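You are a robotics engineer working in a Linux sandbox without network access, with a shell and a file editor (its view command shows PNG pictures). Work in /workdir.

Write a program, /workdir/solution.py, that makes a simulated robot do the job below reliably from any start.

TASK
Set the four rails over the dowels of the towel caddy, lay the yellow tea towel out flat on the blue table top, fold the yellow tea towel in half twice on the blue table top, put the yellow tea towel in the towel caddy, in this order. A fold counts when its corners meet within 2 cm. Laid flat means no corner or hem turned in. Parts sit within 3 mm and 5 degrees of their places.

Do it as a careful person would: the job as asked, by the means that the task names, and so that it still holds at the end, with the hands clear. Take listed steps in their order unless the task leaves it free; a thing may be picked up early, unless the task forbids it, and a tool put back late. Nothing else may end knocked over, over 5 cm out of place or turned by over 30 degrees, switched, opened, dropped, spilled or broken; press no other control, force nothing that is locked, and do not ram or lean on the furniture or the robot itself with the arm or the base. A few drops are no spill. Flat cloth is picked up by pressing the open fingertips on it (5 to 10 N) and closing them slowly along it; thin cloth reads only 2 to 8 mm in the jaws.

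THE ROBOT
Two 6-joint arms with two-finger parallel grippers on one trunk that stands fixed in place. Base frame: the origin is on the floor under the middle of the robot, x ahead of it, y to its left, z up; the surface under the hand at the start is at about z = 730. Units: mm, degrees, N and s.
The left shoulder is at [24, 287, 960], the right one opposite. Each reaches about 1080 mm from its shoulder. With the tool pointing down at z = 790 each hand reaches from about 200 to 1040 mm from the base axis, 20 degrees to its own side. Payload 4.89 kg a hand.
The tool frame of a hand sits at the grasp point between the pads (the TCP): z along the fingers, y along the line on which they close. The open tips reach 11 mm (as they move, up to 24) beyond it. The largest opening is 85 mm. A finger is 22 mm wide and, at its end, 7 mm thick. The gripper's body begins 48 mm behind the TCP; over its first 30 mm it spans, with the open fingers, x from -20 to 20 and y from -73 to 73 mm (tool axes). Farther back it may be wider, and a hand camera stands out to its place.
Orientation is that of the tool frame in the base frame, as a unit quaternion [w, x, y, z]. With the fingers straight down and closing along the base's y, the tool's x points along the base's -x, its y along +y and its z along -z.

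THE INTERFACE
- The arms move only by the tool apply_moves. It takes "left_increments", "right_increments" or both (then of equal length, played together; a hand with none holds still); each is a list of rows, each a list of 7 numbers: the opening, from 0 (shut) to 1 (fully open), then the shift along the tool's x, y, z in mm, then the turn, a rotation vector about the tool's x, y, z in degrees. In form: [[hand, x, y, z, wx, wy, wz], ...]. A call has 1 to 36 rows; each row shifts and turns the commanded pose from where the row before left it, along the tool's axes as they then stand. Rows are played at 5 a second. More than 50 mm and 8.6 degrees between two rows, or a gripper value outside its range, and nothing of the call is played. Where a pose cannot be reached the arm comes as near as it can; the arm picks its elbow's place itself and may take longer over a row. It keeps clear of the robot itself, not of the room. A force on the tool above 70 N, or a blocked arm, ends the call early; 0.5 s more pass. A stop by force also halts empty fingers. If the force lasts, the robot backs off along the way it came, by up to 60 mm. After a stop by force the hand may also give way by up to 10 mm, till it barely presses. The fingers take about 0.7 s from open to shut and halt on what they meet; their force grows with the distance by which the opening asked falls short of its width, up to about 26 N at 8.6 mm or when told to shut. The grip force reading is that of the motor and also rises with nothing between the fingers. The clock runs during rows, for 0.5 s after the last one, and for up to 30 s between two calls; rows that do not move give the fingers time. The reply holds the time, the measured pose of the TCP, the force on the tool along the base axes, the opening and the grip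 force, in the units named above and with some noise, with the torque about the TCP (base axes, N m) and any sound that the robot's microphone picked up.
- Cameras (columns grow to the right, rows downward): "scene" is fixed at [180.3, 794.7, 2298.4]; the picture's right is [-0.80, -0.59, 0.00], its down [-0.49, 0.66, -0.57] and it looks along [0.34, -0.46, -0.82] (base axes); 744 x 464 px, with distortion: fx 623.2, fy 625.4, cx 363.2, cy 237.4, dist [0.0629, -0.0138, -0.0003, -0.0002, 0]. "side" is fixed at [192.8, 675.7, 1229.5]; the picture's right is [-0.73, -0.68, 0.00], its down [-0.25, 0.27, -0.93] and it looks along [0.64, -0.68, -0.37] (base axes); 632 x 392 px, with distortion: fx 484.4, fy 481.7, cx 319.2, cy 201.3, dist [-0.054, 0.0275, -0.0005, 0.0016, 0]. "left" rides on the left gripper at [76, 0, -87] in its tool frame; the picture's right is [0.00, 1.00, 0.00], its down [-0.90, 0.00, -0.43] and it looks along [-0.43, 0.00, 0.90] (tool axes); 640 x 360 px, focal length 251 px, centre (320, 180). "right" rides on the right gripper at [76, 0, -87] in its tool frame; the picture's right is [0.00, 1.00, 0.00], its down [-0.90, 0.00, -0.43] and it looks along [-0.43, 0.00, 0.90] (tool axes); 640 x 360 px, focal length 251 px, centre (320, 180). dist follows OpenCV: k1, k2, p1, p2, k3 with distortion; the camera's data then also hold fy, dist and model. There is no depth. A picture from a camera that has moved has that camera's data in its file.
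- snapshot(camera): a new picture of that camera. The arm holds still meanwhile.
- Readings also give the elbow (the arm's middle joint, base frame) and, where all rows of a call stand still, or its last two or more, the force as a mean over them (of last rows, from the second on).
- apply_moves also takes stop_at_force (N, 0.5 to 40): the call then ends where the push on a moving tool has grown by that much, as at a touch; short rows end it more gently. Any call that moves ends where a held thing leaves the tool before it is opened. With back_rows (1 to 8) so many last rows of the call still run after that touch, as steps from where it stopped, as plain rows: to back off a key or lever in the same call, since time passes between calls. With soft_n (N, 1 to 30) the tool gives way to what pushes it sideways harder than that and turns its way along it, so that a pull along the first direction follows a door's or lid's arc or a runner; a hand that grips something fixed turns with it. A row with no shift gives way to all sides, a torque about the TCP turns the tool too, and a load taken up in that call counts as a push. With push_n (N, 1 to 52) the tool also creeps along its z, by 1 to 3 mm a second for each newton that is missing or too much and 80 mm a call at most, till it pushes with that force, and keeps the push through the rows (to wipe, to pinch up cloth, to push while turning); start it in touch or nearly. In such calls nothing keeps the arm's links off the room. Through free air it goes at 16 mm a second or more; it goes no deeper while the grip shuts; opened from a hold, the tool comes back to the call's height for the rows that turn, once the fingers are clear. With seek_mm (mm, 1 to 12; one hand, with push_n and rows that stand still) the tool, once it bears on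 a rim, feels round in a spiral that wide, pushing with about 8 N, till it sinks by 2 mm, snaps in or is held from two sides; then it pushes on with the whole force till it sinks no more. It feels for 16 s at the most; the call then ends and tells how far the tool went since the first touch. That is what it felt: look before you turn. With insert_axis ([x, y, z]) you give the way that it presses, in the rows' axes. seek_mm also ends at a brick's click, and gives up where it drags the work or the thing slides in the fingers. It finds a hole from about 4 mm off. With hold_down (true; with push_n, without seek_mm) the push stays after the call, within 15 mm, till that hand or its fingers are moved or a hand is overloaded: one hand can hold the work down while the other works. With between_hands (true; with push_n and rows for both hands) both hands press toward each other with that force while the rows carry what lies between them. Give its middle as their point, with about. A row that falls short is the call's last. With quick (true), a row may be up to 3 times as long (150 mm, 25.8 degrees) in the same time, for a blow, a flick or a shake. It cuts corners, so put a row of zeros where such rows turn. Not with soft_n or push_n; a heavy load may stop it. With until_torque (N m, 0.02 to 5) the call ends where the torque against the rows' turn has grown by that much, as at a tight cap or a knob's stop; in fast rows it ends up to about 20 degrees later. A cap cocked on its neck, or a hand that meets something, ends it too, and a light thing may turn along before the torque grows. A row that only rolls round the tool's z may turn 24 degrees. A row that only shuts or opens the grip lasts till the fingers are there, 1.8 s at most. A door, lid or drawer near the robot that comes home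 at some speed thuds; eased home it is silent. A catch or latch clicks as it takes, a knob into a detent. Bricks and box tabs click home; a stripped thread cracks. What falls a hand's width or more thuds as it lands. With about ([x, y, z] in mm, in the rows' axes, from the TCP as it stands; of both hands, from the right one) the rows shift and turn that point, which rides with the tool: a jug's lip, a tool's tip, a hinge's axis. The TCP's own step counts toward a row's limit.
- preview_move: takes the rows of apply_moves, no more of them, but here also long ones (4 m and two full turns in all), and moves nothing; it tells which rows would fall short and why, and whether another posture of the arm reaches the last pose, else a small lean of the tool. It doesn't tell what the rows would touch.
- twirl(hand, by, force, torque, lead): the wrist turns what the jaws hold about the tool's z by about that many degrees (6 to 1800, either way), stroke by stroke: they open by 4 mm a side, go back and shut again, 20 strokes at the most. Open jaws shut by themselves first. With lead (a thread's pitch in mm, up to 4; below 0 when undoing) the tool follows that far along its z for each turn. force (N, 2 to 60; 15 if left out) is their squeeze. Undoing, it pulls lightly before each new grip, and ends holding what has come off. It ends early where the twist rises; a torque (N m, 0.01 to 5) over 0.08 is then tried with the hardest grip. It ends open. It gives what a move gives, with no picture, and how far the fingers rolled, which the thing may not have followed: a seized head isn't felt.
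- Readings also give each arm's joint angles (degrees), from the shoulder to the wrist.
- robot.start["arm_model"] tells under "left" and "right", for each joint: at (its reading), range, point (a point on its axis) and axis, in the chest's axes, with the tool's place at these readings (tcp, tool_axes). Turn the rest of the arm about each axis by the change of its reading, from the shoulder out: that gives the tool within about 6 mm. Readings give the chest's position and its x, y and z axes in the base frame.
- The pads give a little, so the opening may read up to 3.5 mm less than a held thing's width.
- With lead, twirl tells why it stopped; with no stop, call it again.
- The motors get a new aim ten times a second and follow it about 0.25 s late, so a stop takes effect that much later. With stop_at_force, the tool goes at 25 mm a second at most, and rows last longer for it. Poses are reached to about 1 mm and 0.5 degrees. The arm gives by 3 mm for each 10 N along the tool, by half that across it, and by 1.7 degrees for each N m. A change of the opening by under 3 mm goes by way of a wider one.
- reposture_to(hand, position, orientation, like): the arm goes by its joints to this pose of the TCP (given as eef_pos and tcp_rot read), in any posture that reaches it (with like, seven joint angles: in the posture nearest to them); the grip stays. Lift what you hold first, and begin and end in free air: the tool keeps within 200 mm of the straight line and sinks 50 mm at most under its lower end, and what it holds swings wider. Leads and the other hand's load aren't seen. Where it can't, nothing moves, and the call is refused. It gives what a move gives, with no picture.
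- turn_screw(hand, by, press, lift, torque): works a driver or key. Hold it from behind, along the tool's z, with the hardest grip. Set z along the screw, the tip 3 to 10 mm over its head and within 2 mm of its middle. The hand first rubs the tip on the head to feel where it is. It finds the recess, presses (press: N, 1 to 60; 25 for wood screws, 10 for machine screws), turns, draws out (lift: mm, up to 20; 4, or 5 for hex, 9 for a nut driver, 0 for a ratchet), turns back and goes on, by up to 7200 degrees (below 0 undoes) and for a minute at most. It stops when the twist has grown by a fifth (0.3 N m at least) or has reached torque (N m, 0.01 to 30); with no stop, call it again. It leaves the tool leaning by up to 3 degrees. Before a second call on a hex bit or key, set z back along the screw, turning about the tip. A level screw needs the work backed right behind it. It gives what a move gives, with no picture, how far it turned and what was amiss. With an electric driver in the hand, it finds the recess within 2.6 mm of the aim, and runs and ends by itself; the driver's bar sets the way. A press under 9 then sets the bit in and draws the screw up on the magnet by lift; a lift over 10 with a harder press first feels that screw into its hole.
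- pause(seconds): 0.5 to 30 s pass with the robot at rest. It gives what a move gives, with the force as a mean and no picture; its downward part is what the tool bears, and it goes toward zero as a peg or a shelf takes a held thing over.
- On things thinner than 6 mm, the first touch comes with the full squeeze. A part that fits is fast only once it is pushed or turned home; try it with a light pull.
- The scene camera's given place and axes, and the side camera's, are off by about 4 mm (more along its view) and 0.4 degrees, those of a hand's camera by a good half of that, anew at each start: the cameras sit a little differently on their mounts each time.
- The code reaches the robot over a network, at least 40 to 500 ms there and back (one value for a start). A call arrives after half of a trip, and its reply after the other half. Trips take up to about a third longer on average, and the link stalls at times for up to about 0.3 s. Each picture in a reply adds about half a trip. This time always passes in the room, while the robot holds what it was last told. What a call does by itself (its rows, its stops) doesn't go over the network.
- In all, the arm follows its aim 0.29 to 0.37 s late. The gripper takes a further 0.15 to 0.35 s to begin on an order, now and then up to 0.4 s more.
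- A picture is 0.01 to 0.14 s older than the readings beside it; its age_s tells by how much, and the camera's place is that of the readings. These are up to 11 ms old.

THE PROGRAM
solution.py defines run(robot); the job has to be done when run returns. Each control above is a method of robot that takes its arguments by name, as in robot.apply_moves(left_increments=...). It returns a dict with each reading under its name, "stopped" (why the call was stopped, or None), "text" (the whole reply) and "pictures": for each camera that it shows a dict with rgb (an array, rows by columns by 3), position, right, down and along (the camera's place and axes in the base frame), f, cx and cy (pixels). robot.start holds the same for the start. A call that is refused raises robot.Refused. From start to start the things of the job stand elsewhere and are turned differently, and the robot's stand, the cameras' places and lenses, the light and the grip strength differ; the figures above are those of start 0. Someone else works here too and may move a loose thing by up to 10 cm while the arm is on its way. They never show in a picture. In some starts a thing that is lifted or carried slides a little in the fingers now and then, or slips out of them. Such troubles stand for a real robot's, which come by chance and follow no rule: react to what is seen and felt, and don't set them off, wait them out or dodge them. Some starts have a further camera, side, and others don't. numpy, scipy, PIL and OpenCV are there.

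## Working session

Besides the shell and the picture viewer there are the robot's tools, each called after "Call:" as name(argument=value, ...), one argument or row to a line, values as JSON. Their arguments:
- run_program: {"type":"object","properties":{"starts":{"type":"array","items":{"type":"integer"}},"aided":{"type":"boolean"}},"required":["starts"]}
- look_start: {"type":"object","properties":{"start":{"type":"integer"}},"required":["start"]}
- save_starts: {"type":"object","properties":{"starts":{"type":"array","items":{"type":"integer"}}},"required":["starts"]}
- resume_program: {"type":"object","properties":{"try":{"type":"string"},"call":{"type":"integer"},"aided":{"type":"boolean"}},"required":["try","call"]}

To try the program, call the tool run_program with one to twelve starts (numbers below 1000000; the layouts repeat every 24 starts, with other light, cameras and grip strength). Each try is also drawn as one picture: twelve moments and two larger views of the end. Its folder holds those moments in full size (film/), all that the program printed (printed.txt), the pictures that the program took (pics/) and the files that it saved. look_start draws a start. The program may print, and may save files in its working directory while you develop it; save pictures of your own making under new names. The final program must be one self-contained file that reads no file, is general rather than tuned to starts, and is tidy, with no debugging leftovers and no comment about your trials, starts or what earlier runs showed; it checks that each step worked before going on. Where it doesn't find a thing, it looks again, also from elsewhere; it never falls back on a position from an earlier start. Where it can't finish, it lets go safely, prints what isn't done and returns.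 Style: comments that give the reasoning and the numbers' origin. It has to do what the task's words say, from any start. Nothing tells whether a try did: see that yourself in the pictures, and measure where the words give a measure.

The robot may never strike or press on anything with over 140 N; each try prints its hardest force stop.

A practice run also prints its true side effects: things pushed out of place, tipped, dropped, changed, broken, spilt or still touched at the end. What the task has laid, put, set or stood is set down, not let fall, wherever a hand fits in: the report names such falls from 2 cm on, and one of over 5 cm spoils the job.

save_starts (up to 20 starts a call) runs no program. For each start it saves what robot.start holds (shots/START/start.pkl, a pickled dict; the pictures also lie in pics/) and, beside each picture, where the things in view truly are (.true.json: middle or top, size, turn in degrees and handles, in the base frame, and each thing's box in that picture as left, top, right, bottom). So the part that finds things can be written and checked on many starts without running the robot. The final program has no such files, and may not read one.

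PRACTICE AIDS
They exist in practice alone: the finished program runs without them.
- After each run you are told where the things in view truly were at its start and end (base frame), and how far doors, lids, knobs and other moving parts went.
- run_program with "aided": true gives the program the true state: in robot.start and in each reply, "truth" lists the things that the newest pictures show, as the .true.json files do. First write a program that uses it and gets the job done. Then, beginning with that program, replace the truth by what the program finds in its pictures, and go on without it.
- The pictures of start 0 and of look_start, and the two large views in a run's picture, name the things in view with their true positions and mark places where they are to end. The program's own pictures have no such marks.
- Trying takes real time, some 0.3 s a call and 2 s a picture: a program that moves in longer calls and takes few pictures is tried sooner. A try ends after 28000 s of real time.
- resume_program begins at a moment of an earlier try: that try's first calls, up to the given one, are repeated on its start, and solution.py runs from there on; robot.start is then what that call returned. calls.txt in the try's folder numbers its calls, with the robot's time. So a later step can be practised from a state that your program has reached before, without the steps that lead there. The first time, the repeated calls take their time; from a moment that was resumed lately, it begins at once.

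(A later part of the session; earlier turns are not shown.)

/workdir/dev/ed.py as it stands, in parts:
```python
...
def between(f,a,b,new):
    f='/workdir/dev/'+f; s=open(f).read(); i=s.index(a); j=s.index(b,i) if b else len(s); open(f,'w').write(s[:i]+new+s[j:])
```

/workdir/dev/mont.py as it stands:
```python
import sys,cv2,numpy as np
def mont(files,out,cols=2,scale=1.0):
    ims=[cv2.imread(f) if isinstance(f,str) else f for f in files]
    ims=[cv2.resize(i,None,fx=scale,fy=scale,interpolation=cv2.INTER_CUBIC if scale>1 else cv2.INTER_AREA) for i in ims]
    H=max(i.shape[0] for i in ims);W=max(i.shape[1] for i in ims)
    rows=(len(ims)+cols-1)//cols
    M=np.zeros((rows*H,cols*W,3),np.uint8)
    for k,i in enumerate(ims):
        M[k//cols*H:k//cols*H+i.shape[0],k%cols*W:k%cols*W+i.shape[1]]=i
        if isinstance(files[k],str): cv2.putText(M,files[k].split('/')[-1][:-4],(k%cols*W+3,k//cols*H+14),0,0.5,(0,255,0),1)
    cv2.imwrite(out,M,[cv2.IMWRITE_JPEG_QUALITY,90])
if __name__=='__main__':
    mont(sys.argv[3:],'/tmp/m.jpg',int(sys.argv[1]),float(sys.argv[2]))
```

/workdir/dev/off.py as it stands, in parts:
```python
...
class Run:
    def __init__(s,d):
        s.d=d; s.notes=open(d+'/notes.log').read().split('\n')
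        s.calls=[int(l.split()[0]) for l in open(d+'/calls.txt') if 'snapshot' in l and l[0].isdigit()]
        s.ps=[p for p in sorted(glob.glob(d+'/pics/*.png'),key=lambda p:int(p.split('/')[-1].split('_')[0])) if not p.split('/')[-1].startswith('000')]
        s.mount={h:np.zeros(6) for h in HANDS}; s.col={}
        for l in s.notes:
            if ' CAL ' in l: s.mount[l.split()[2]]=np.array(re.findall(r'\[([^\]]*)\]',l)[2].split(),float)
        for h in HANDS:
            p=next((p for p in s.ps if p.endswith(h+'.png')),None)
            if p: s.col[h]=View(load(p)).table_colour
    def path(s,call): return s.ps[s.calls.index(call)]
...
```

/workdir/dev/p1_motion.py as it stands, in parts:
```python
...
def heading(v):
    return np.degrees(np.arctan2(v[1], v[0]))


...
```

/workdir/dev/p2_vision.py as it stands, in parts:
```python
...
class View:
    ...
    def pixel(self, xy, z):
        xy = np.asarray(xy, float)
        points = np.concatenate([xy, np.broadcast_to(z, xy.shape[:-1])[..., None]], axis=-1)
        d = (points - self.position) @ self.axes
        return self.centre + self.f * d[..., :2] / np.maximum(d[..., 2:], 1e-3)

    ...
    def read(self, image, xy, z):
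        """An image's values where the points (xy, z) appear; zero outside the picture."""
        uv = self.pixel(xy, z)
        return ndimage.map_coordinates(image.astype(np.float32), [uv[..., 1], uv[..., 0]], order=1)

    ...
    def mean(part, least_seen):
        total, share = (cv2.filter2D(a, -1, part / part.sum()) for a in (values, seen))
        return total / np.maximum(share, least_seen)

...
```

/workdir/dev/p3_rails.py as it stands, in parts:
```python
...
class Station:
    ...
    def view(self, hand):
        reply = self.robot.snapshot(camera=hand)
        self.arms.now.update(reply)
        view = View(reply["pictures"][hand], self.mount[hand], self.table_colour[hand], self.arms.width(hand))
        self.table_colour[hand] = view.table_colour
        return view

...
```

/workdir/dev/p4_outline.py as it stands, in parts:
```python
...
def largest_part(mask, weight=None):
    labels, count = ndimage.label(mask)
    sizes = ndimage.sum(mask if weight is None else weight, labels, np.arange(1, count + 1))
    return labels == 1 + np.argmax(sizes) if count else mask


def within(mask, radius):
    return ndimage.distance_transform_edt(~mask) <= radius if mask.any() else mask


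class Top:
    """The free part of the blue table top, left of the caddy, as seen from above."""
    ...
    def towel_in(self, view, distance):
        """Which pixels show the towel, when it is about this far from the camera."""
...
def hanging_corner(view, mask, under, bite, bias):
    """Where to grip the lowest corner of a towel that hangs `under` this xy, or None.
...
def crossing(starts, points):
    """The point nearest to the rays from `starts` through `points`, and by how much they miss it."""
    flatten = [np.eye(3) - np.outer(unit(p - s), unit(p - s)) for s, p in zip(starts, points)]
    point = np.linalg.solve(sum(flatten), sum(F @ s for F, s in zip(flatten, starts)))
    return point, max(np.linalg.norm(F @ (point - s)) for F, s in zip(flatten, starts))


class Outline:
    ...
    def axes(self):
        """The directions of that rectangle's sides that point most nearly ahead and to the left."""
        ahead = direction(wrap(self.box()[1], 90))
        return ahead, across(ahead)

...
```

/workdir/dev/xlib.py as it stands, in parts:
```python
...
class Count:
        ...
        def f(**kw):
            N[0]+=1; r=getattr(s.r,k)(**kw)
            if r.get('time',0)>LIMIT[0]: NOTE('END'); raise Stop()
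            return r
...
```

View /tmp/m.jpg

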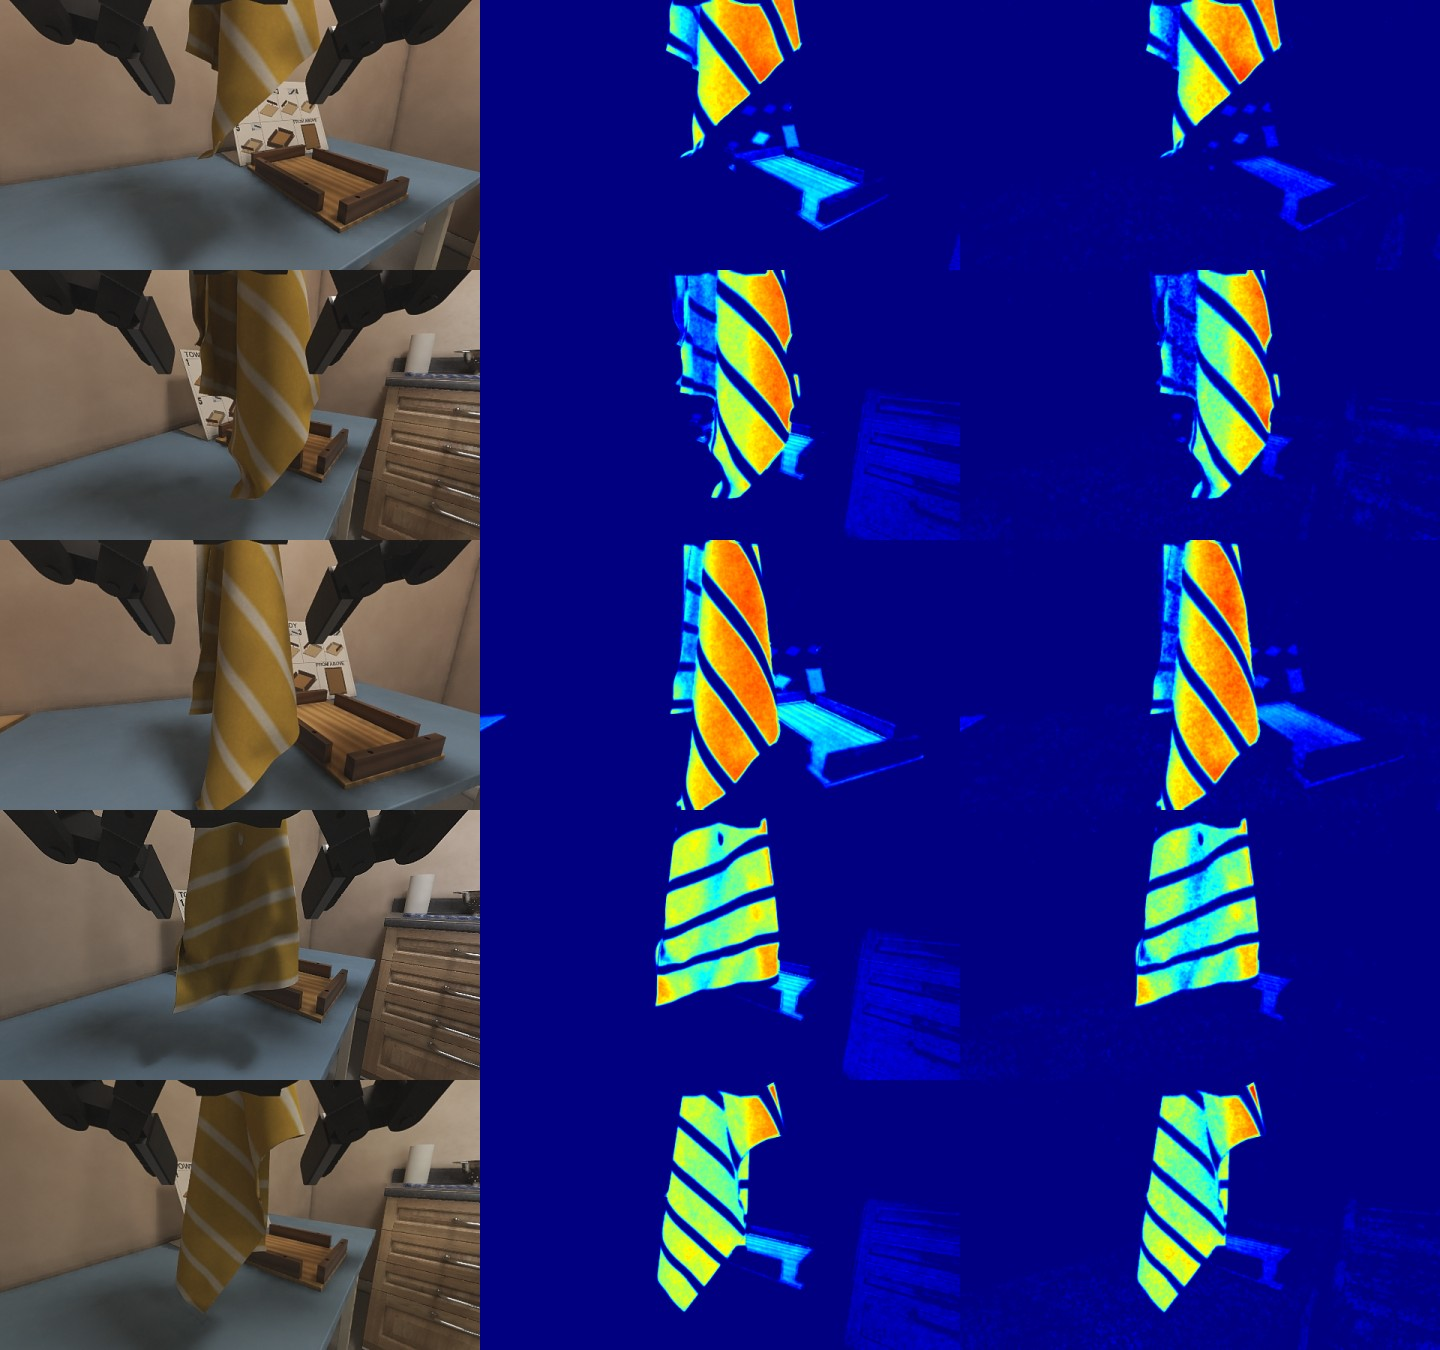

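```bash
cd /workdir && cat > /tmp/ed1.py <<'E'
import sys; sys.path.insert(0,'/workdir/dev')
from ed import *
between('p4_outline.py','        # Before the blue top, what is warm','\n\ndef hanging_corner','''        # Before the blue top, what is warm and bright and lies beside the yellow is one of the white stripes.
        # Elsewhere only the yellow itself tells the towel from paper and floor, and its lack of red from wood.
        pure = (view.yellowness > 0.58) & (view.yellowness - view.redness > 0.27)
        yellow = np.where(on_blue, view.yellowness > 0.46, pure) & (view.redness > 0.1) & (view.clear > 0)
        yellow = ndimage.binary_opening(yellow, iterations=2) | (yellow & ndimage.binary_erosion(on_blue, iterations=4))
        stripe = 14 * view.f / distance
        white = on_blue & (view.yellowness + view.redness > 0.25) & (view.light + view.redness > np.where(view.yellowness > 0.45, 0, 0.2))
        bridged = ~within(~within(yellow, stripe), stripe)
        mask = (bridged | (white & within(yellow, 1.8 * stripe))) & (view.clear > 0)
        # Where a stripe crosses a narrow tip, the parts on either side still belong together.
        return ndimage.binary_fill_holes(mask & largest_part(within(mask, stripe), yellow))
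''')
E
cat dev/ed.py; python3 /tmp/ed1.py; sed -n '/def towel_in/,/^def stripe_slant/p' dev/p4_outline.py
```

```text
def sub(f,a,b):
    f='/workdir/dev/'+f; s=open(f).read(); assert s.count(a)==1,(f,a,s.count(a)); open(f,'w').write(s.replace(a,b))
def between(f,a,b,new):
    f='/workdir/dev/'+f; s=open(f).read(); i=s.index(a); j=s.index(b,i) if b else len(s); open(f,'w').write(s[:i]+new+s[j:])
    def towel_in(self, view, distance):
        """Which pixels show the towel, when it is about this far from the camera."""
        pixels = grid((0, 0), view.clear.shape, 1.0)[..., ::-1]
        on_blue = self.covers(view.ground(pixels, TABLE))
        # Before the blue top, what is warm and bright and lies beside the yellow is one of the white stripes.
        # Elsewhere only the yellow itself tells the towel from paper and floor, and its lack of red from wood.
        pure = (view.yellowness > 0.58) & (view.yellowness - view.redness > 0.27)
        yellow = np.where(on_blue, view.yellowness > 0.46, pure) & (view.redness > 0.1) & (view.clear > 0)
        yellow = ndimage.binary_opening(yellow, iterations=2) | (yellow & ndimage.binary_erosion(on_blue, iterations=4))
        stripe = 14 * view.f / distance
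        white = on_blue & (view.yellowness + view.redness > 0.25) & (view.light + view.redness > np.where(view.yellowness > 0.45, 0, 0.2))
        bridged = ~within(~within(yellow, stripe), stripe)
        mask = (bridged | (white & within(yellow, 1.8 * stripe))) & (view.clear > 0)
        # Where a stripe crosses a narrow tip, the parts on either side still belong together.
        return ndimage.binary_fill_holes(mask & largest_part(within(mask, stripe), yellow))


def hanging_corner(view, mask, under, bite, bias):
    """Where to grip the lowest corner of a towel that hangs `under` this xy, or None.

    One view gives only the ray; the point is where that ray passes the line the towel hangs on.
    `bias` favours one side, so that two views agree on one of two corners that hang equally low.
    """
    rays = view.ray(np.argwhere(mask)[:, ::-1])
    ahead = under - view.position[:2]
    points = view.position + rays * (ahead @ ahead / (rays[:, :2] @ ahead))[:, None]
    points = points[np.linalg.norm(points[:, :2] - under, axis=1) < 160]
    if len(points) < 100:
        return None
    tip = points[np.argmin(points[:, 2] + bias * points[:, :2] @ across(unit(ahead)))]
    near = points[np.linalg.norm(points - tip, axis=1) < 1.5 * bite]
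    return tip + bite * unit(near.mean(0) - tip + UP)


def stripe_slant(view, xy, radius):
```

```bash
cd /workdir && cat > /tmp/e2.py <<'E'
exec(open('/workdir/dev/off.py').read())
from multiprocessing import Pool
def job(d):
    r=Run(d); out=[]; ims=[]
    hs=sorted(int(f[-8:-4]) for f in glob.glob(d+'/h0*.png'))
    cal=[l for l in r.notes if ' CAL ' in l][-1]; caddy=np.array(re.findall(r'\[([^\]]*)\]',cal)[1].split(),float)
    top=None
    for l in r.notes:
        w=l.split()
        if len(w)>1 and w[1]=='top':
            right=float(w[3]); top=Top(r.view(int(w[0][1:-1])),np.array([caddy[0],right+320]),right)
        if len(w)>1 and w[1]=='tip':
            c=int(w[0][1:-1]); old=float(w[w.index('miss')+1]); c0=hs[hs.index(c)-1]
            hand=r.path(c).split('_')[-1][:-4]
            under=np.array([top.near+145,top.right+(190 if hand=='right' else 140)])
            P=[];S=[];I=[]
            yaws=[heading(r.view(k).axes[:,2]) for k in (c0,c)]
            sw=np.mean(yaws)-(40 if hand=='right' else -10)
            bias=min(((0,0),(25,.5),(-22,-.5),(10,.3)),key=lambda t:abs(t[0]-sw))[1]
            for k in (c0,c):
                v=r.view(k); m=top.towel_in(v,300); p=hanging_corner(v,m,under,22,bias); P.append(p); S.append(v.position)
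                img=v.rgb[...,::-1].astype(np.uint8).copy(); img[m&~ndimage.binary_erosion(m)]=(0,0,255)
                if p is not None: cv2.circle(img,tuple(int(x) for x in v.pixel(p[:2],p[2])),5,(0,255,0),2)
                img=img[::-1,::-1,:][:,130:510].copy(); cv2.putText(img,d[-2:]+' %d'%k,(5,20),0,0.7,(255,255,255),2); I.append(img)
            if any(p is None for p in P): new=99;pt=None
            else: pt,new=crossing(S,P)
            out.append((c,old,round(new,1)))
            if new>8: ims.append(I)
    return d,out,ims
ds=sorted(glob.glob('runs/049_*'))
with Pool(8) as p: R=p.map(job,ds)
A=[]
for d,o,ims in R:
    print(d[-2:],len(o),'old bad',sum(x[1]>8 for x in o),'new bad',[(x[0],x[2]) for x in o if x[2]>8])
    for I in (ims[:3] if '37' in d else ims): A+=I
mont(A[:48],'/tmp/m.jpg',8,0.5)
E
time python3 /tmp/e2.py
```

```text
37 33 old bad 30 new bad [(267, np.float64(54.2)), (284, np.float64(24.2)), (301, np.float64(19.0)), (318, np.float64(51.8)), (343, np.float64(51.1)), (356, np.float64(9.8)), (377, np.float64(49.6)), (402, np.float64(53.5)), (419, np.float64(34.2)), (440, np.float64(52.0)), (465, np.float64(55.7)), (482, np.float64(34.0)), (503, np.float64(51.8)), (528, np.float64(53.4)), (545, np.float64(37.0)), (566, np.float64(51.8)), (591, np.float64(53.1)), (608, np.float64(57.6)), (625, np.float64(44.4)), (642, np.float64(43.3)), (667, np.float64(42.8)), (684, np.float64(57.9)), (701, np.float64(50.9)), (718, np.float64(54.8)), (743, np.float64(42.3)), (760, np.float64(55.7))]
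38 8 old bad 2 new bad [(159, np.float64(11.2)), (365, np.float64(24.1))]
39 0 old bad 0 new bad []
40 10 old bad 3 new bad [(415, np.float64(9.2)), (432, np.float64(22.7))]
41 13 old bad 3 new bad [(188, np.float64(8.8)), (467, np.float64(15.0))]
42 28 old bad 17 new bad [(186, np.float64(18.6)), (213, np.float64(8.4)), (237, np.float64(20.1)), (244, np.float64(22.1)), (251, np.float64(23.6)), (435, np.float64(29.8)), (442, np.float64(47.9)), (459, np.float64(54.5)), (484, np.float64(40.9)), (501, np.float64(69.9)), (508, np.float64(47.6)), (525, np.float64(65.2)), (547, np.float64(12.7)), (556, np.float64(12.1))]
43 8 old bad 1 new bad [(472, np.float64(35.6))]
44 6 old bad 1 new bad []
45 9 old bad 1 new bad [(417, np.float64(44.5))]
46 19 old bad 5 new bad [(348, np.float64(29.8)), (365, np.float64(77.2)), (375, np.float64(41.4)), (454, np.float64(16.6)), (486, np.float64(8.1))]
47 19 old bad 3 new bad [(477, np.float64(18.6)), (505, np.float64(21.9)), (585, np.float64(19.5))]
48 10 old bad 1 new bad [(429, np.float64(9.3))]
real	0m22.282s
user	0m38.641s
sys	0m2.181s
```

View /tmp/m.jpg

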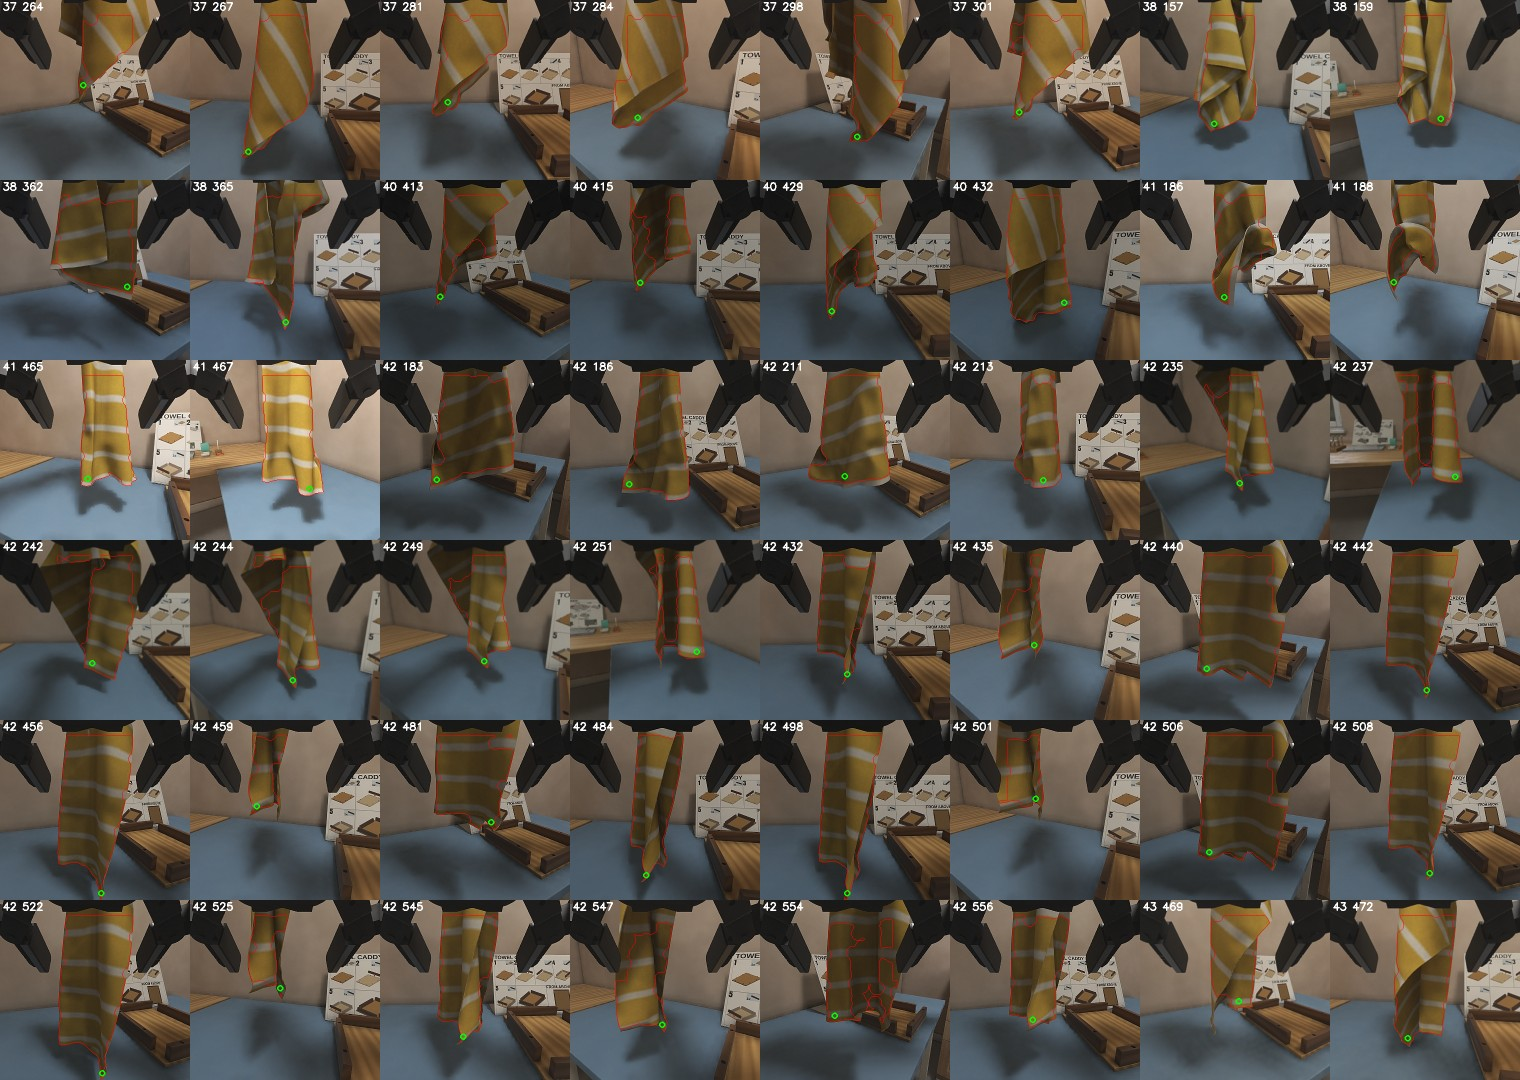

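```bash
cd /workdir && for s in 42:364 43:280 46:280; do d=runs/049_start${s%:*}; c=${s#*:}; echo == $d; awk -v c=$c '{for(i=1;i<=NF;i++) if($i>=c-5 && $i<=c && $i !~ /[.\]\[]/ && i>10){print; break}}' $d/moves.log | cut -c1-200; grep -B3 "TROUBLE right hand out" $d/notes.log | cut -c1-200|head -4; done; sed -n '/\[4[6-9][0-9]\]/p' runs/049_start43/notes.log | cut -c1-200; grep -E " (47[5-9]|48[0-9]) " runs/049_start43/moves.log | cut -c1-200
```

```text
== runs/049_start42
left 0.3 [682.5 477.8 778.4] [684.3, 478.6, 778.5] [-0.4, 0.9, -0.1] 0.0 18.8 665.4 360 
right 0.3 [681.7 227.8 778.4] [681.0, 228.2, 774.3] [-0.1, -0.6, -1.0] 0.1 19.0 665.4 360 
left 0.3 [682.5 477.8 723.4] [684.8, 478.1, 757.1] [0.0, 0.0, 1.2] 0.0 18.5 667.2 361 stopped in row 6 (left hand): the force on the tool changed by as much
right 0.3 [681.7 227.8 723.4] [681.4, 227.9, 757.1] [0.0, -0.7, 1.8] 0.1 18.5 669.0 362 stopped in row 5 (right hand): the force on the tool changed by as muc
left 0.5 [933.9 299.7 756.6] [934.6, 300.7, 756.9] [0.0, 0.9, 4.9] 0.0 18.6 675.7 363 
right 0.2 [672.5 286.5 759.2] [674.1, 288.7, 755.1] [-0.9, -0.1, 3.2] 0.1 18.5 675.7 363 
left 0.4 [933.9 299.7 838.4] [934.0, 298.8, 836.5] [0.4, 0.4, 0.2] 0.0 19.3 676.8 364 
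right 1.2 [671.7 285.6 840.6] [674.0, 285.1, 806.1] [0.8, 0.1, -1.2] 0.1 18.6 676.8 364 
[352] pinch right [782. 158.] -90 2.9
[359] SEEN box [698. 388.] 89.8 [503. 188.] area 0.5 slack 14.2 bl 5.4 xmin 603 hem [482, 500, 174, 177] 12
[359] TRUE  [[615,138,733],[616,629,734],[618,639,731],[616,142,731]] 0.51 743.0 [5, 491, 11, 497]
[364] TROUBLE right hand out of reach, approached as far as the arm can: row 2 (row 2: the arm would meet the other arm; sho
== runs/049_start43
left 0.4 [693.  474.5 778.4] [694.3, 473.1, 777.1] [0.8, -0.3, 0.0] 0.1 31.9 597.8 276 
right 0.4 [696.5 224.5 778.4] [696.0, 223.3, 775.0] [0.0, 0.0, -0.4] 0.0 31.8 597.8 276 
left 0.4 [693.  474.5 723.4] [694.2, 472.4, 757.4] [0.7, -0.3, 1.2] 0.1 32.4 599.8 277 stopped in row 6 (left hand): the force on the tool changed by as much
right 0.4 [696.5 224.5 723.4] [696.4, 223.6, 757.4] [0.8, 0.0, 0.2] 0.0 32.5 601.8 278 stopped in row 5 (right hand): the force on the tool changed by as muc
left 0.3 [936.5 300.5 757. ] [937.2, 301.7, 757.1] [-0.4, 1.2, 3.7] 0.1 31.9 608.5 279 
right 0.3 [674.3 286.4 759.3] [675.7, 287.0, 756.1] [-1.1, -0.2, 0.5] 0.0 32.5 608.5 279 
left 0.1 [936.5 300.5 838.4] [936.7, 300.1, 795.9] [-0.1, 0.1, 0.6] 0.1 32.2 609.7 280 
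right 0.2 [674.3 286.4 840.7] [675.6, 286.3, 792.6] [1.2, 0.2, 0.1] 0.0 31.9 609.7 280 
[268] pinch right [777. 161.] -91 2.5
[275] SEEN box [710. 385.] 90.8 [507. 186.] area 0.51 slack 16.8 bl 10.3 xmin 616 hem [497, 497, 174, 165] 13
[275] TRUE  [[638,133,733],[625,623,733],[624,638,731],[632,140,731]] 0.51 754.0 [9, 490, 15, 498]
[280] TROUBLE right hand out of reach, approached as far as the arm can: row 1 (row 1: the arm would meet the other arm; sho
== runs/049_start46
left 0.3 [685.8 481.  778.4] [685.7, 481.3, 778.8] [-0.3, -0.6, 0.2] 0.0 16.9 611.6 276 
right 0.5 [684.1 231.  778.4] [685.5, 230.9, 773.9] [-0.3, -0.5, -0.2] 0.0 17.1 611.6 276 
left 0.3 [685.8 481.  723.4] [685.7, 481.2, 757.2] [-0.3, 0.4, 0.6] 0.0 16.7 613.7 277 stopped in row 6 (left hand): the force on the tool changed by as much
right 0.5 [684.1 231.  723.4] [685.4, 231.1, 757.4] [0.0, 0.3, 1.2] 0.0 16.6 615.6 278 stopped in row 5 (right hand): the force on the tool changed by as muc
left 0.2 [934.9 298.5 756.7] [935.3, 299.0, 756.7] [0.1, 1.2, 4.4] 0.0 17.4 622.6 279 
right 0.2 [673.4 285.3 759.3] [674.9, 286.4, 756.6] [0.1, 0.5, 0.6] 0.0 16.8 622.6 279 
left 0.4 [934.9 298.5 838.4] [934.8, 297.3, 835.2] [0.6, 1.5, -0.3] 0.0 17.3 623.9 280 
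right 0.4 [673.4 285.3 840.9] [673.9, 285.6, 804.6] [-0.6, 0.4, 0.0] 0.0 17.2 623.9 280 
[268] pinch right [784. 159.] -90 2.7
[275] SEEN box [701. 391.] 89.6 [497. 192.] area 0.5 slack 17.4 bl 9.5 xmin 604 hem [470, 492, 173, 177] 15
[275] TRUE  [[626,639,733],[617,146,733],[617,143,731],[624,640,731]] 0.5 740.0 [3, 493, 4, 497]
[280] TROUBLE right hand out of reach, approached as far as the arm can: row 2 (row 2: the arm would meet the other arm; sho
[472] tip [633. 259. 878.] miss 34.7 length 334
[476] tip [727. 208. 805.] miss 1.2 length 407
[479] took left 1.8
[488] TROUBLE left hand out of reach, approached as far as the arm can: row 7 (row 7: the arm would meet the other arm; shor
left 0.4 [577.4 140.  976.3] [577.5, 139.8, 976.9] [0.3, 0.0, 0.1] 85.5 0.1 1075.9 475 
left 0.6 [676.5 194.3 829.5] [674.8, 193.8, 829.1] [0.2, -0.7, 0.1] 85.5 0.1 1078.2 477 
left 0.6 [729.1 208.3 804.2] [727.9, 208.1, 803.4] [0.0, -0.1, -0.4] 85.5 0.0 1080.1 478 
left 0.6 [729.1 208.3 804.2] [728.1, 208.1, 803.4] [0.6, -0.1, 0.4] 1.8 39.1 1083.3 479 
left 0.4 [ 745.6  474.6 1040.1] [746.2, 475.0, 1038.3] [0.7, 0.2, -0.2] 1.8 40.1 1086.5 480 
right 0.4 [ 749.9  222.  1040.1] [749.2, 223.9, 1041.2] [-0.4, 0.8, -0.2] 2.0 5.5 1086.5 480 
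right 0.4 [ 666.6  152.1 1150.9] [668.0, 152.1, 1152.4] [-0.2, -0.1, -0.6] 60.6 0.1 1089.3 481 
left 0.3 [ 710.6  284.5 1370.1] [711.7, 283.8, 1369.5] [0.1, -0.4, -0.7] 1.8 39.6 1092.5 482 
right 0.6 [561.1 221.2 976.3] [560.6, 221.6, 978.6] [0.0, -0.8, 0.3] 85.4 0.1 1094.8 483 
left 0.3 [ 710.6  284.5 1260.1] [711.6, 283.8, 1259.0] [0.1, 0.0, -0.1] 1.8 40.3 1097.2 485 
right 0.6 [561.1 221.2 976.3] [561.4, 221.6, 975.8] [0.8, 0.2, -0.1] 85.4 0.1 1098.7 486 
left 0.4 [ 710.6  284.5 1003.1] [712.0, 284.3, 1137.8] [0.2, -0.4, -0.7] 1.8 40.2 1101.4 488 
right 0.6 [ 517.6  203.9 1022.7] [561.4, 221.6, 975.9] [-0.3, -0.4, -0.2] 85.4 0.1 1102.6 489 
```

View /workdir/runs/049_start43/film.png

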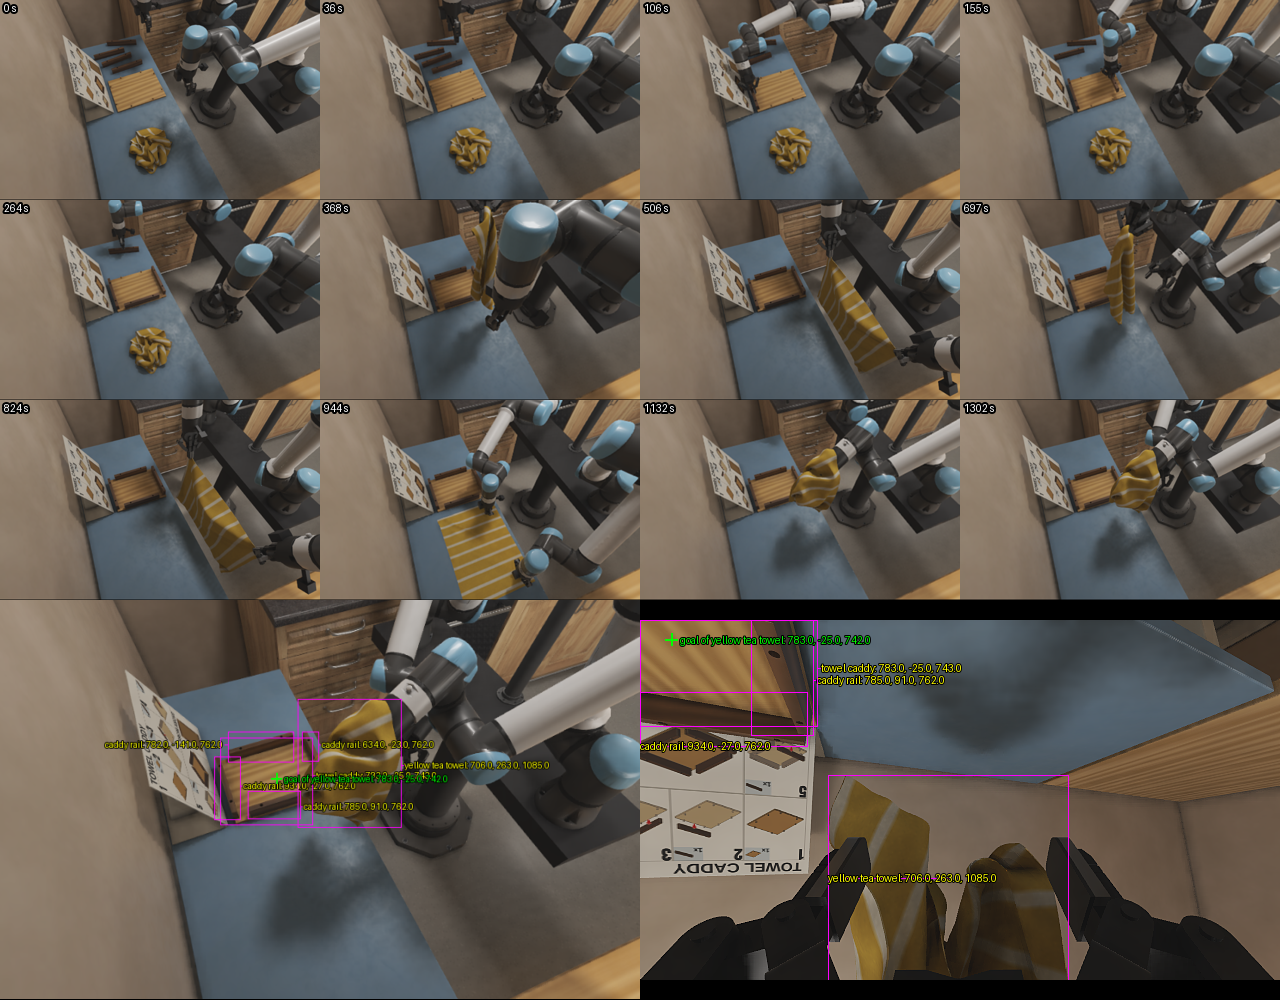

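```bash
cd /workdir && cat > /tmp/seen.py <<'E'
import sys,glob,re
for d in sorted(glob.glob('runs/%s_*'%sys.argv[1])):
    if len(sys.argv)>2 and d[-2:] not in sys.argv[2:]: continue
    print('==',d[-2:]); L=open(d+'/notes.log').read().split('\n')
    for i,l in enumerate(L):
        if ' SEEN ' in l:
            m=re.match(r'(\[\d+\]) SEEN box \[.*?\] (\S+) \[ *(\d+)\. +(\d+)\.\] area (\S+) slack (\S+) bl (\S+) xmin (\d+) hem (\[.*\]) (\d+)',l)
            t=re.search(r'\]\] (\S+) (\S+) (\[.*\])',L[i+1]) if i+1<len(L) else None
            if float(m[5])>0.55 or 'A' in sys.argv: print(m[1],'%sx%s'%(m[3],m[4]),'a',m[5],'sl',m[6],'bl',m[7],'x',m[8],m[9].replace(' ',''),'| T',t and t[1],t and t[2][:3],t and t[3].replace(' ',''))
            else: print(m[1],m[5],end='; ')
        elif re.search('FLAT|TROUBLE|MISSED',l): print(l[:50],end='; ')
        elif re.search(' stretch ',l): print('s'+l.split()[3][:3],end=' ')
        elif re.search(' overhang ',l): print('O',end=' ')
    print()
E
python3 /tmp/seen.py 049 38 40 41 42 43 44 46 47 48
```

```text
== 38
[147] 0.22; s553 s399 [206] 510x323 a 0.84 sl 24.0 bl 8.3 x 587 [477,492,293,316] | T 0.84 749 [254,479,289,492]
[215] 504x323 a 0.83 sl 31.1 bl 9.5 x 639 [473,491,299,312] | T 0.83 748 [252,476,289,496]
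O [234] 496x304 a 0.82 sl 12.1 bl 8.5 x 576 [492,495,288,291] | T 0.86 738 [298,489,306,490]
[243] 498x362 a 1.0 sl 10.6 bl 7.4 x 599 [492,483,354,351] | T 1.0 737 [354,486,355,495]
[243] FLAT 520.0; [258] 0.5; [267] 0.5; O [287] 0.26; [305] TROUBLE the towel caddy is not to be seen; [329] 0.26; s544 s440 [417] 504x305 a 0.75 sl 61.8 bl 11.0 x 587 [498,438,297,263] | T 0.75 753 [187,391,264,483]
[426] 494x303 a 0.74 sl 52.2 bl 13.8 x 654 [489,437,299,265] | T 0.73 752 [188,398,260,480]
O [445] 474x316 a 0.77 sl 28.5 bl 12.7 x 564 [440,462,290,311] | T 0.81 748 [302,388,307,474]
[454] 478x366 a 0.93 sl 26.8 bl 6.4 x 597 [438,471,356,358] | T 0.93 748 [344,392,354,456]
O [473] 493x312 a 0.82 sl 23.2 bl 16.5 x 572 [468,455,296,310] | T 0.85 749 [335,455,308,469]
[482] 499x363 a 1.0 sl 17.9 bl 13.7 x 596 [473,489,351,354] | T 1.0 749 [349,490,354,477]
[482] FLAT 1079.4; [497] 0.5; [506] 0.49; O [526] 0.27; [526] TROUBLE the towel's corners do not meet; [550] 0.27; 
== 40
[124] 0.23; s551 s419 [176] 497x363 a 0.97 sl 48.9 bl 37.1 x 581 [426,494,351,350] | T 0.97 751 [347,442,311,493]
[185] 503x359 a 0.97 sl 47.3 bl 36.1 x 599 [431,486,350,354] | T 0.98 751 [354,442,310,492]
O [204] 500x303 a 0.83 sl 15.1 bl 9.7 x 576 [491,498,285,291] | T 0.87 736 [302,485,292,492]
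[213] 499x361 a 1.0 sl 13.7 bl 7.5 x 602 [486,486,353,357] | T 1.0 737 [356,491,352,490]
[213] FLAT 426.7; [228] 0.51; [237] 0.5; O [257] 0.26; [275] TROUBLE the towel caddy is not to be seen; [299] 0.27; s576 s441 [357] 500x364 a 0.98 sl 31.0 bl 19.2 x 588 [460,492,356,347] | T 0.98 742 [342,496,349,462]
[366] 505x358 a 0.97 sl 31.3 bl 17.9 x 611 [461,489,355,350] | T 0.98 741 [337,494,351,467]
O [378] TROUBLE the towel is not in the fingers; [393] TROUBLE right hand out of reach, approached ; s556 s434 [477] 497x357 a 0.97 sl 12.1 bl 9.9 x 579 [468,494,342,352] | T 0.98 741 [352,493,351,481]
[486] 499x359 a 0.98 sl 12.9 bl 10.6 x 605 [471,494,351,348] | T 0.98 739 [351,494,349,482]
O [505] 500x303 a 0.83 sl 12.4 bl 9.4 x 576 [489,497,288,288] | T 0.88 738 [304,493,303,489]
[514] 496x361 a 0.99 sl 10.6 bl 5.3 x 602 [486,489,347,354] | T 0.99 740 [349,493,355,489]
[514] FLAT 1092.5; [529] 0.5; [538] 0.5; O [558] 0.26; [580] 0.26; O 
== 41
[155] 0.23; s515 s428 [235] 515x317 a 0.83 sl 27.2 bl 8.5 x 590 [485,489,298,294] | T 0.82 769 [263,435,274,494]
O [252] TROUBLE the fingers did not get all of the n; [261] 505x309 a 0.79 sl 35.7 bl 8.5 x 588 [490,486,261,303] | T 0.79 754 [275,449,240,490]
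O [280] 498x308 a 0.84 sl 13.9 bl 9.8 x 576 [482,497,296,290] | T 0.87 737 [306,481,308,486]
[289] 499x365 a 1.0 sl 14.8 bl 7.4 x 596 [489,491,348,357] | T 1.0 737 [357,487,350,489]
[289] FLAT 602.3; [304] 0.51; [313] 0.5; O [333] 0.26; [351] TROUBLE the towel caddy is not to be seen; [375] 0.26; [449] TROUBLE two opposite corners were not found; s550 s434 [516] 502x328 a 0.88 sl 20.3 bl 12.2 x 579 [490,493,307,305] | T 0.88 742 [276,491,286,487]
[525] 500x325 a 0.86 sl 26.0 bl 8.9 x 631 [491,491,285,315] | T 0.86 749 [253,494,285,487]
O [544] 499x302 a 0.81 sl 19.2 bl 9.9 x 577 [488,493,284,290] | T 0.84 741 [301,488,296,487]
[553] 501x363 a 0.99 sl 15.3 bl 7.1 x 598 [485,492,348,356] | T 1.0 740 [349,488,352,494]
[553] FLAT 1214.5; [568] 0.51; [577] 0.5; 
== 42
[133] 0.21; [194] TROUBLE the hanging corner could not be grip; [251] TROUBLE the hanging corner could not be grip; s550 s446 [307] 497x357 a 0.93 sl 24.2 bl 14.3 x 570 [471,479,353,335] | T 0.96 746 [349,465,351,493]
[316] 501x361 a 0.94 sl 35.0 bl 8.7 x 599 [459,494,350,354] | T 0.94 746 [351,458,349,495]
O [335] 498x300 a 0.81 sl 13.7 bl 8.7 x 578 [488,494,287,290] | T 0.84 738 [301,485,287,489]
[344] 498x362 a 0.98 sl 15.3 bl 5.7 x 600 [488,486,348,357] | T 0.99 739 [356,489,350,488]
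[344] FLAT 608.3; [359] 0.5; [364] TROUBLE right hand out of reach, approached ; [386] 0.48; [459] TROUBLE the hanging corner could not be grip; [525] TROUBLE the hanging corner could not be grip; s503 s418 [604] 483x323 a 0.82 sl 29.9 bl 8.3 x 573 [459,477,308,294] | T 0.86 782 [287,494,273,451]
[613] 483x326 a 0.82 sl 21.6 bl 11.2 x 638 [453,477,314,306] | T 0.86 774 [283,493,313,449]
O [632] 482x312 a 0.81 sl 13.3 bl 9.4 x 576 [468,479,299,294] | T 0.86 738 [309,490,311,480]
[641] 486x359 a 0.96 sl 13.1 bl 8.6 x 594 [470,473,348,347] | T 0.99 740 [349,491,354,484]
O [660] 481x298 a 0.77 sl 15.0 bl 7.0 x 579 [465,476,287,284] | T 0.82 740 [301,492,304,484]
[669] 485x361 a 0.96 sl 13.4 bl 8.3 x 597 [470,477,351,345] | T 1.0 740 [355,494,353,486]
O [688] 486x298 a 0.79 sl 12.8 bl 8.5 x 576 [471,476,284,296] | T 0.85 737 [293,492,309,489]
[697] 486x360 a 0.95 sl 21.6 bl 8.3 x 600 [474,476,336,348] | T 0.99 747 [336,496,355,492]

== 43
[156] 0.23; s533 s391 [223] 498x358 a 0.95 sl 32.0 bl 19.2 x 573 [474,496,342,302] | T 0.96 764 [312,471,347,493]
[232] 504x359 a 0.96 sl 29.6 bl 20.1 x 600 [471,490,348,332] | T 0.95 757 [321,471,345,497]
O [251] 500x306 a 0.83 sl 15.1 bl 10.9 x 577 [486,497,288,297] | T 0.87 736 [308,482,302,489]
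[260] 500x361 a 0.99 sl 20.0 bl 11.8 x 595 [485,477,348,357] | T 1.0 739 [357,483,351,493]
[260] FLAT 546.9; [275] 0.51; [280] TROUBLE right hand out of reach, approached ; [297] 0.49; s499 s424 [347] 502x314 a 0.82 sl 24.1 bl 14.0 x 587 [474,490,296,292] | T 0.84 754 [268,483,279,456]
[356] 498x315 a 0.81 sl 23.2 bl 12.7 x 650 [468,488,298,305] | T 0.83 753 [267,485,282,451]
O [375] 494x308 a 0.81 sl 20.4 bl 12.7 x 575 [470,477,288,296] | T 0.87 740 [297,486,298,478]
[384] 499x361 a 0.96 sl 27.2 bl 14.7 x 599 [461,477,344,345] | T 0.98 740 [345,487,350,487]
O [403] 494x315 a 0.82 sl 20.8 bl 15.2 x 578 [465,479,290,305] | T 0.88 739 [308,489,325,487]
[412] 500x361 a 0.98 sl 23.8 bl 15.8 x 600 [465,477,354,342] | T 1.0 739 [355,491,352,490]
O [431] 495x319 a 0.83 sl 29.9 bl 10.3 x 579 [470,483,288,311] | T 0.88 738 [300,486,326,492]
[440] 499x361 a 0.98 sl 24.9 bl 16.2 x 603 [470,479,348,348] | T 0.99 738 [352,487,354,495]
[488] TROUBLE left hand out of reach, approached a; [502] TROUBLE left hand out of reach, approached a; [516] TROUBLE left hand out of reach, approached a; [530] TROUBLE left hand out of reach, approached a; [544] TROUBLE left hand out of reach, approached a; [558] TROUBLE left hand out of reach, approached a; [572] TROUBLE left hand out of reach, approached a; [586] TROUBLE left hand out of reach, approached a; 
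== 44
[189] 0.23; s551 s435 [274] 501x358 a 0.97 sl 27.3 bl 14.2 x 570 [477,498,329,346] | T 0.99 736 [350,494,353,482]
[283] 499x361 a 0.99 sl 16.8 bl 11.2 x 598 [471,489,353,353] | T 0.99 736 [356,495,353,478]
O [302] 496x303 a 0.82 sl 12.1 bl 9.5 x 577 [488,495,287,285] | T 0.86 738 [307,493,295,487]
[311] 496x366 a 0.99 sl 12.0 bl 8.7 x 598 [479,485,351,354] | T 1.0 737 [354,490,353,489]
[311] FLAT 611.1; [326] 0.5; [335] 0.51; O [355] 0.26; [369] 0.26; O [384] MISSED the fingers did not get all of the ne; [395] 0.26; O [410] MISSED the fingers did not get all of the ne; [421] 0.26; O [436] MISSED the fingers did not get all of the ne; [447] 0.26; [447] TROUBLE the towel cannot be gripped; [463] 0.26; s531 s438 [520] 507x343 a 0.88 sl 30.4 bl 15.9 x 569 [490,470,343,303] | T 0.9 750 [295,483,344,487]
[529] 506x354 a 0.93 sl 33.0 bl 5.3 x 605 [477,492,353,319] | T 0.92 750 [293,476,353,494]
O [548] 498x300 a 0.81 sl 11.8 bl 7.7 x 580 [484,495,290,288] | T 0.84 738 [297,487,299,491]
[557] 496x363 a 1.0 sl 10.8 bl 7.4 x 599 [489,486,354,353] | T 1.0 736 [354,486,356,493]
[557] FLAT 1154.8; [572] 0.51; [581] 0.5; O [601] 0.26; 
== 46
[159] 0.22; s563 s425 [223] 500x351 a 0.88 sl 34.5 bl 10.6 x 573 [485,477,311,346] | T 0.9 764 [289,473,335,494]
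[232] 500x354 a 0.89 sl 35.4 bl 7.9 x 607 [476,494,317,350] | T 0.9 764 [288,467,337,497]
O [251] 496x301 a 0.83 sl 12.1 bl 9.5 x 577 [488,495,287,287] | T 0.88 738 [297,486,302,491]
[260] 496x361 a 1.0 sl 10.3 bl 7.4 x 600 [485,485,351,354] | T 0.99 738 [354,490,354,489]
[260] FLAT 554.6; [275] 0.5; [280] TROUBLE right hand out of reach, approached ; [302] 0.5; [399] TROUBLE two opposite corners were not found; [461] TROUBLE the hanging corner could not be grip; s473 s502 s451 [569] 494x333 a 0.71 sl 140.5 bl 38.2 x 585 [453,425,165,331] | T 0.72 777 [325,457,105,455]
[578] 482x341 a 0.66 sl 158.8 bl 39.6 x 618 [439,452,160,339] | T 0.69 775 [324,457,66,456]
O [595] TROUBLE the fingers did not get all of the n; [604] 490x344 a 0.85 sl 51.8 bl 30.8 x 588 [441,432,274,339] | T 0.87 752 [326,462,216,456]

== 47
[147] 0.21; s546 [191] TROUBLE right hand out of reach, approached ; [201] 0.48; [205] TROUBLE the pinch took no cloth; [214] 0.5; s480 s553 s396 [318] 501x358 a 0.95 sl 49.5 bl 36.3 x 573 [429,493,345,329] | T 0.97 756 [345,443,319,490]
[327] 504x360 a 0.97 sl 50.4 bl 36.1 x 601 [420,492,354,350] | T 0.96 756 [350,437,317,492]
O [346] 501x305 a 0.83 sl 15.4 bl 9.9 x 577 [486,494,288,297] | T 0.87 736 [304,476,297,494]
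[355] 501x362 a 1.0 sl 19.1 bl 11.7 x 600 [487,479,350,359] | T 0.99 740 [355,484,350,491]
[355] FLAT 727.1; [370] 0.51; [379] 0.5; O [399] 0.27; [417] TROUBLE the towel caddy is not to be seen; [441] 0.26; [560] TROUBLE two opposite corners were not found; s521 s445 [633] TROUBLE stopped in row 36 (right hand): the ; 
== 48
[167] 0.21; s565 [216] TROUBLE the pinch took no cloth; [226] 581x291 a 0.57 sl 171.6 bl 65.2 x 653 [576,178,345,338] | T 0.56 762 [343,482,337,450]
s585 s415 [277] 493x308 a 0.78 sl 44.5 bl 12.3 x 582 [464,490,263,295] | T 0.79 762 [202,450,263,496]
[286] 492x309 a 0.77 sl 45.6 bl 11.7 x 654 [459,486,259,305] | T 0.78 761 [206,451,262,496]
O [305] 498x303 a 0.82 sl 14.1 bl 9.7 x 576 [486,496,290,288] | T 0.85 739 [300,483,294,490]
[314] 503x364 a 0.99 sl 15.1 bl 8.5 x 599 [485,486,356,353] | T 1.0 739 [354,488,352,488]
[314] FLAT 694.3; [329] 0.51; [338] 0.5; O [358] 0.26; [376] TROUBLE the towel caddy is not to be seen; [400] 0.26; s514 s440 [491] 492x327 a 0.75 sl 64.3 bl 15.7 x 586 [454,487,233,308] | T 0.75 753 [285,490,149,473]
[500] 492x316 a 0.74 sl 58.7 bl 14.8 x 637 [470,486,214,312] | T 0.73 753 [278,491,138,479]
O [519] 494x302 a 0.79 sl 14.1 bl 8.5 x 578 [476,491,291,280] | T 0.81 743 [298,482,304,483]
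[528] 500x363 a 0.99 sl 16.1 bl 10.8 x 595 [480,486,353,350] | T 0.98 743 [350,480,352,487]
[528] FLAT 1212.3; [543] 0.51; [552] 0.5; 
```

```bash
cd /workdir && grep -h " top " runs/049_start4[23]/notes.log; python3 -c "
import sys,glob,cv2; sys.path.insert(0,'dev')
from mont import mont
fs=['runs/049_start43/o0260.png','runs/049_start43/o0412.png','runs/049_start43/o0440.png','runs/049_start42/o0344.png','runs/049_start42/o0669.png','runs/049_start40/o0486.png']
mont([cv2.imread(f)[80:430,110:610] for f in fs],'/tmp/m.jpg',3,1.0)"
```

```text
[131] top 584 99 749
[384] top 584 99 747
[154] top 586 100 748
[295] top 587 100 748
```

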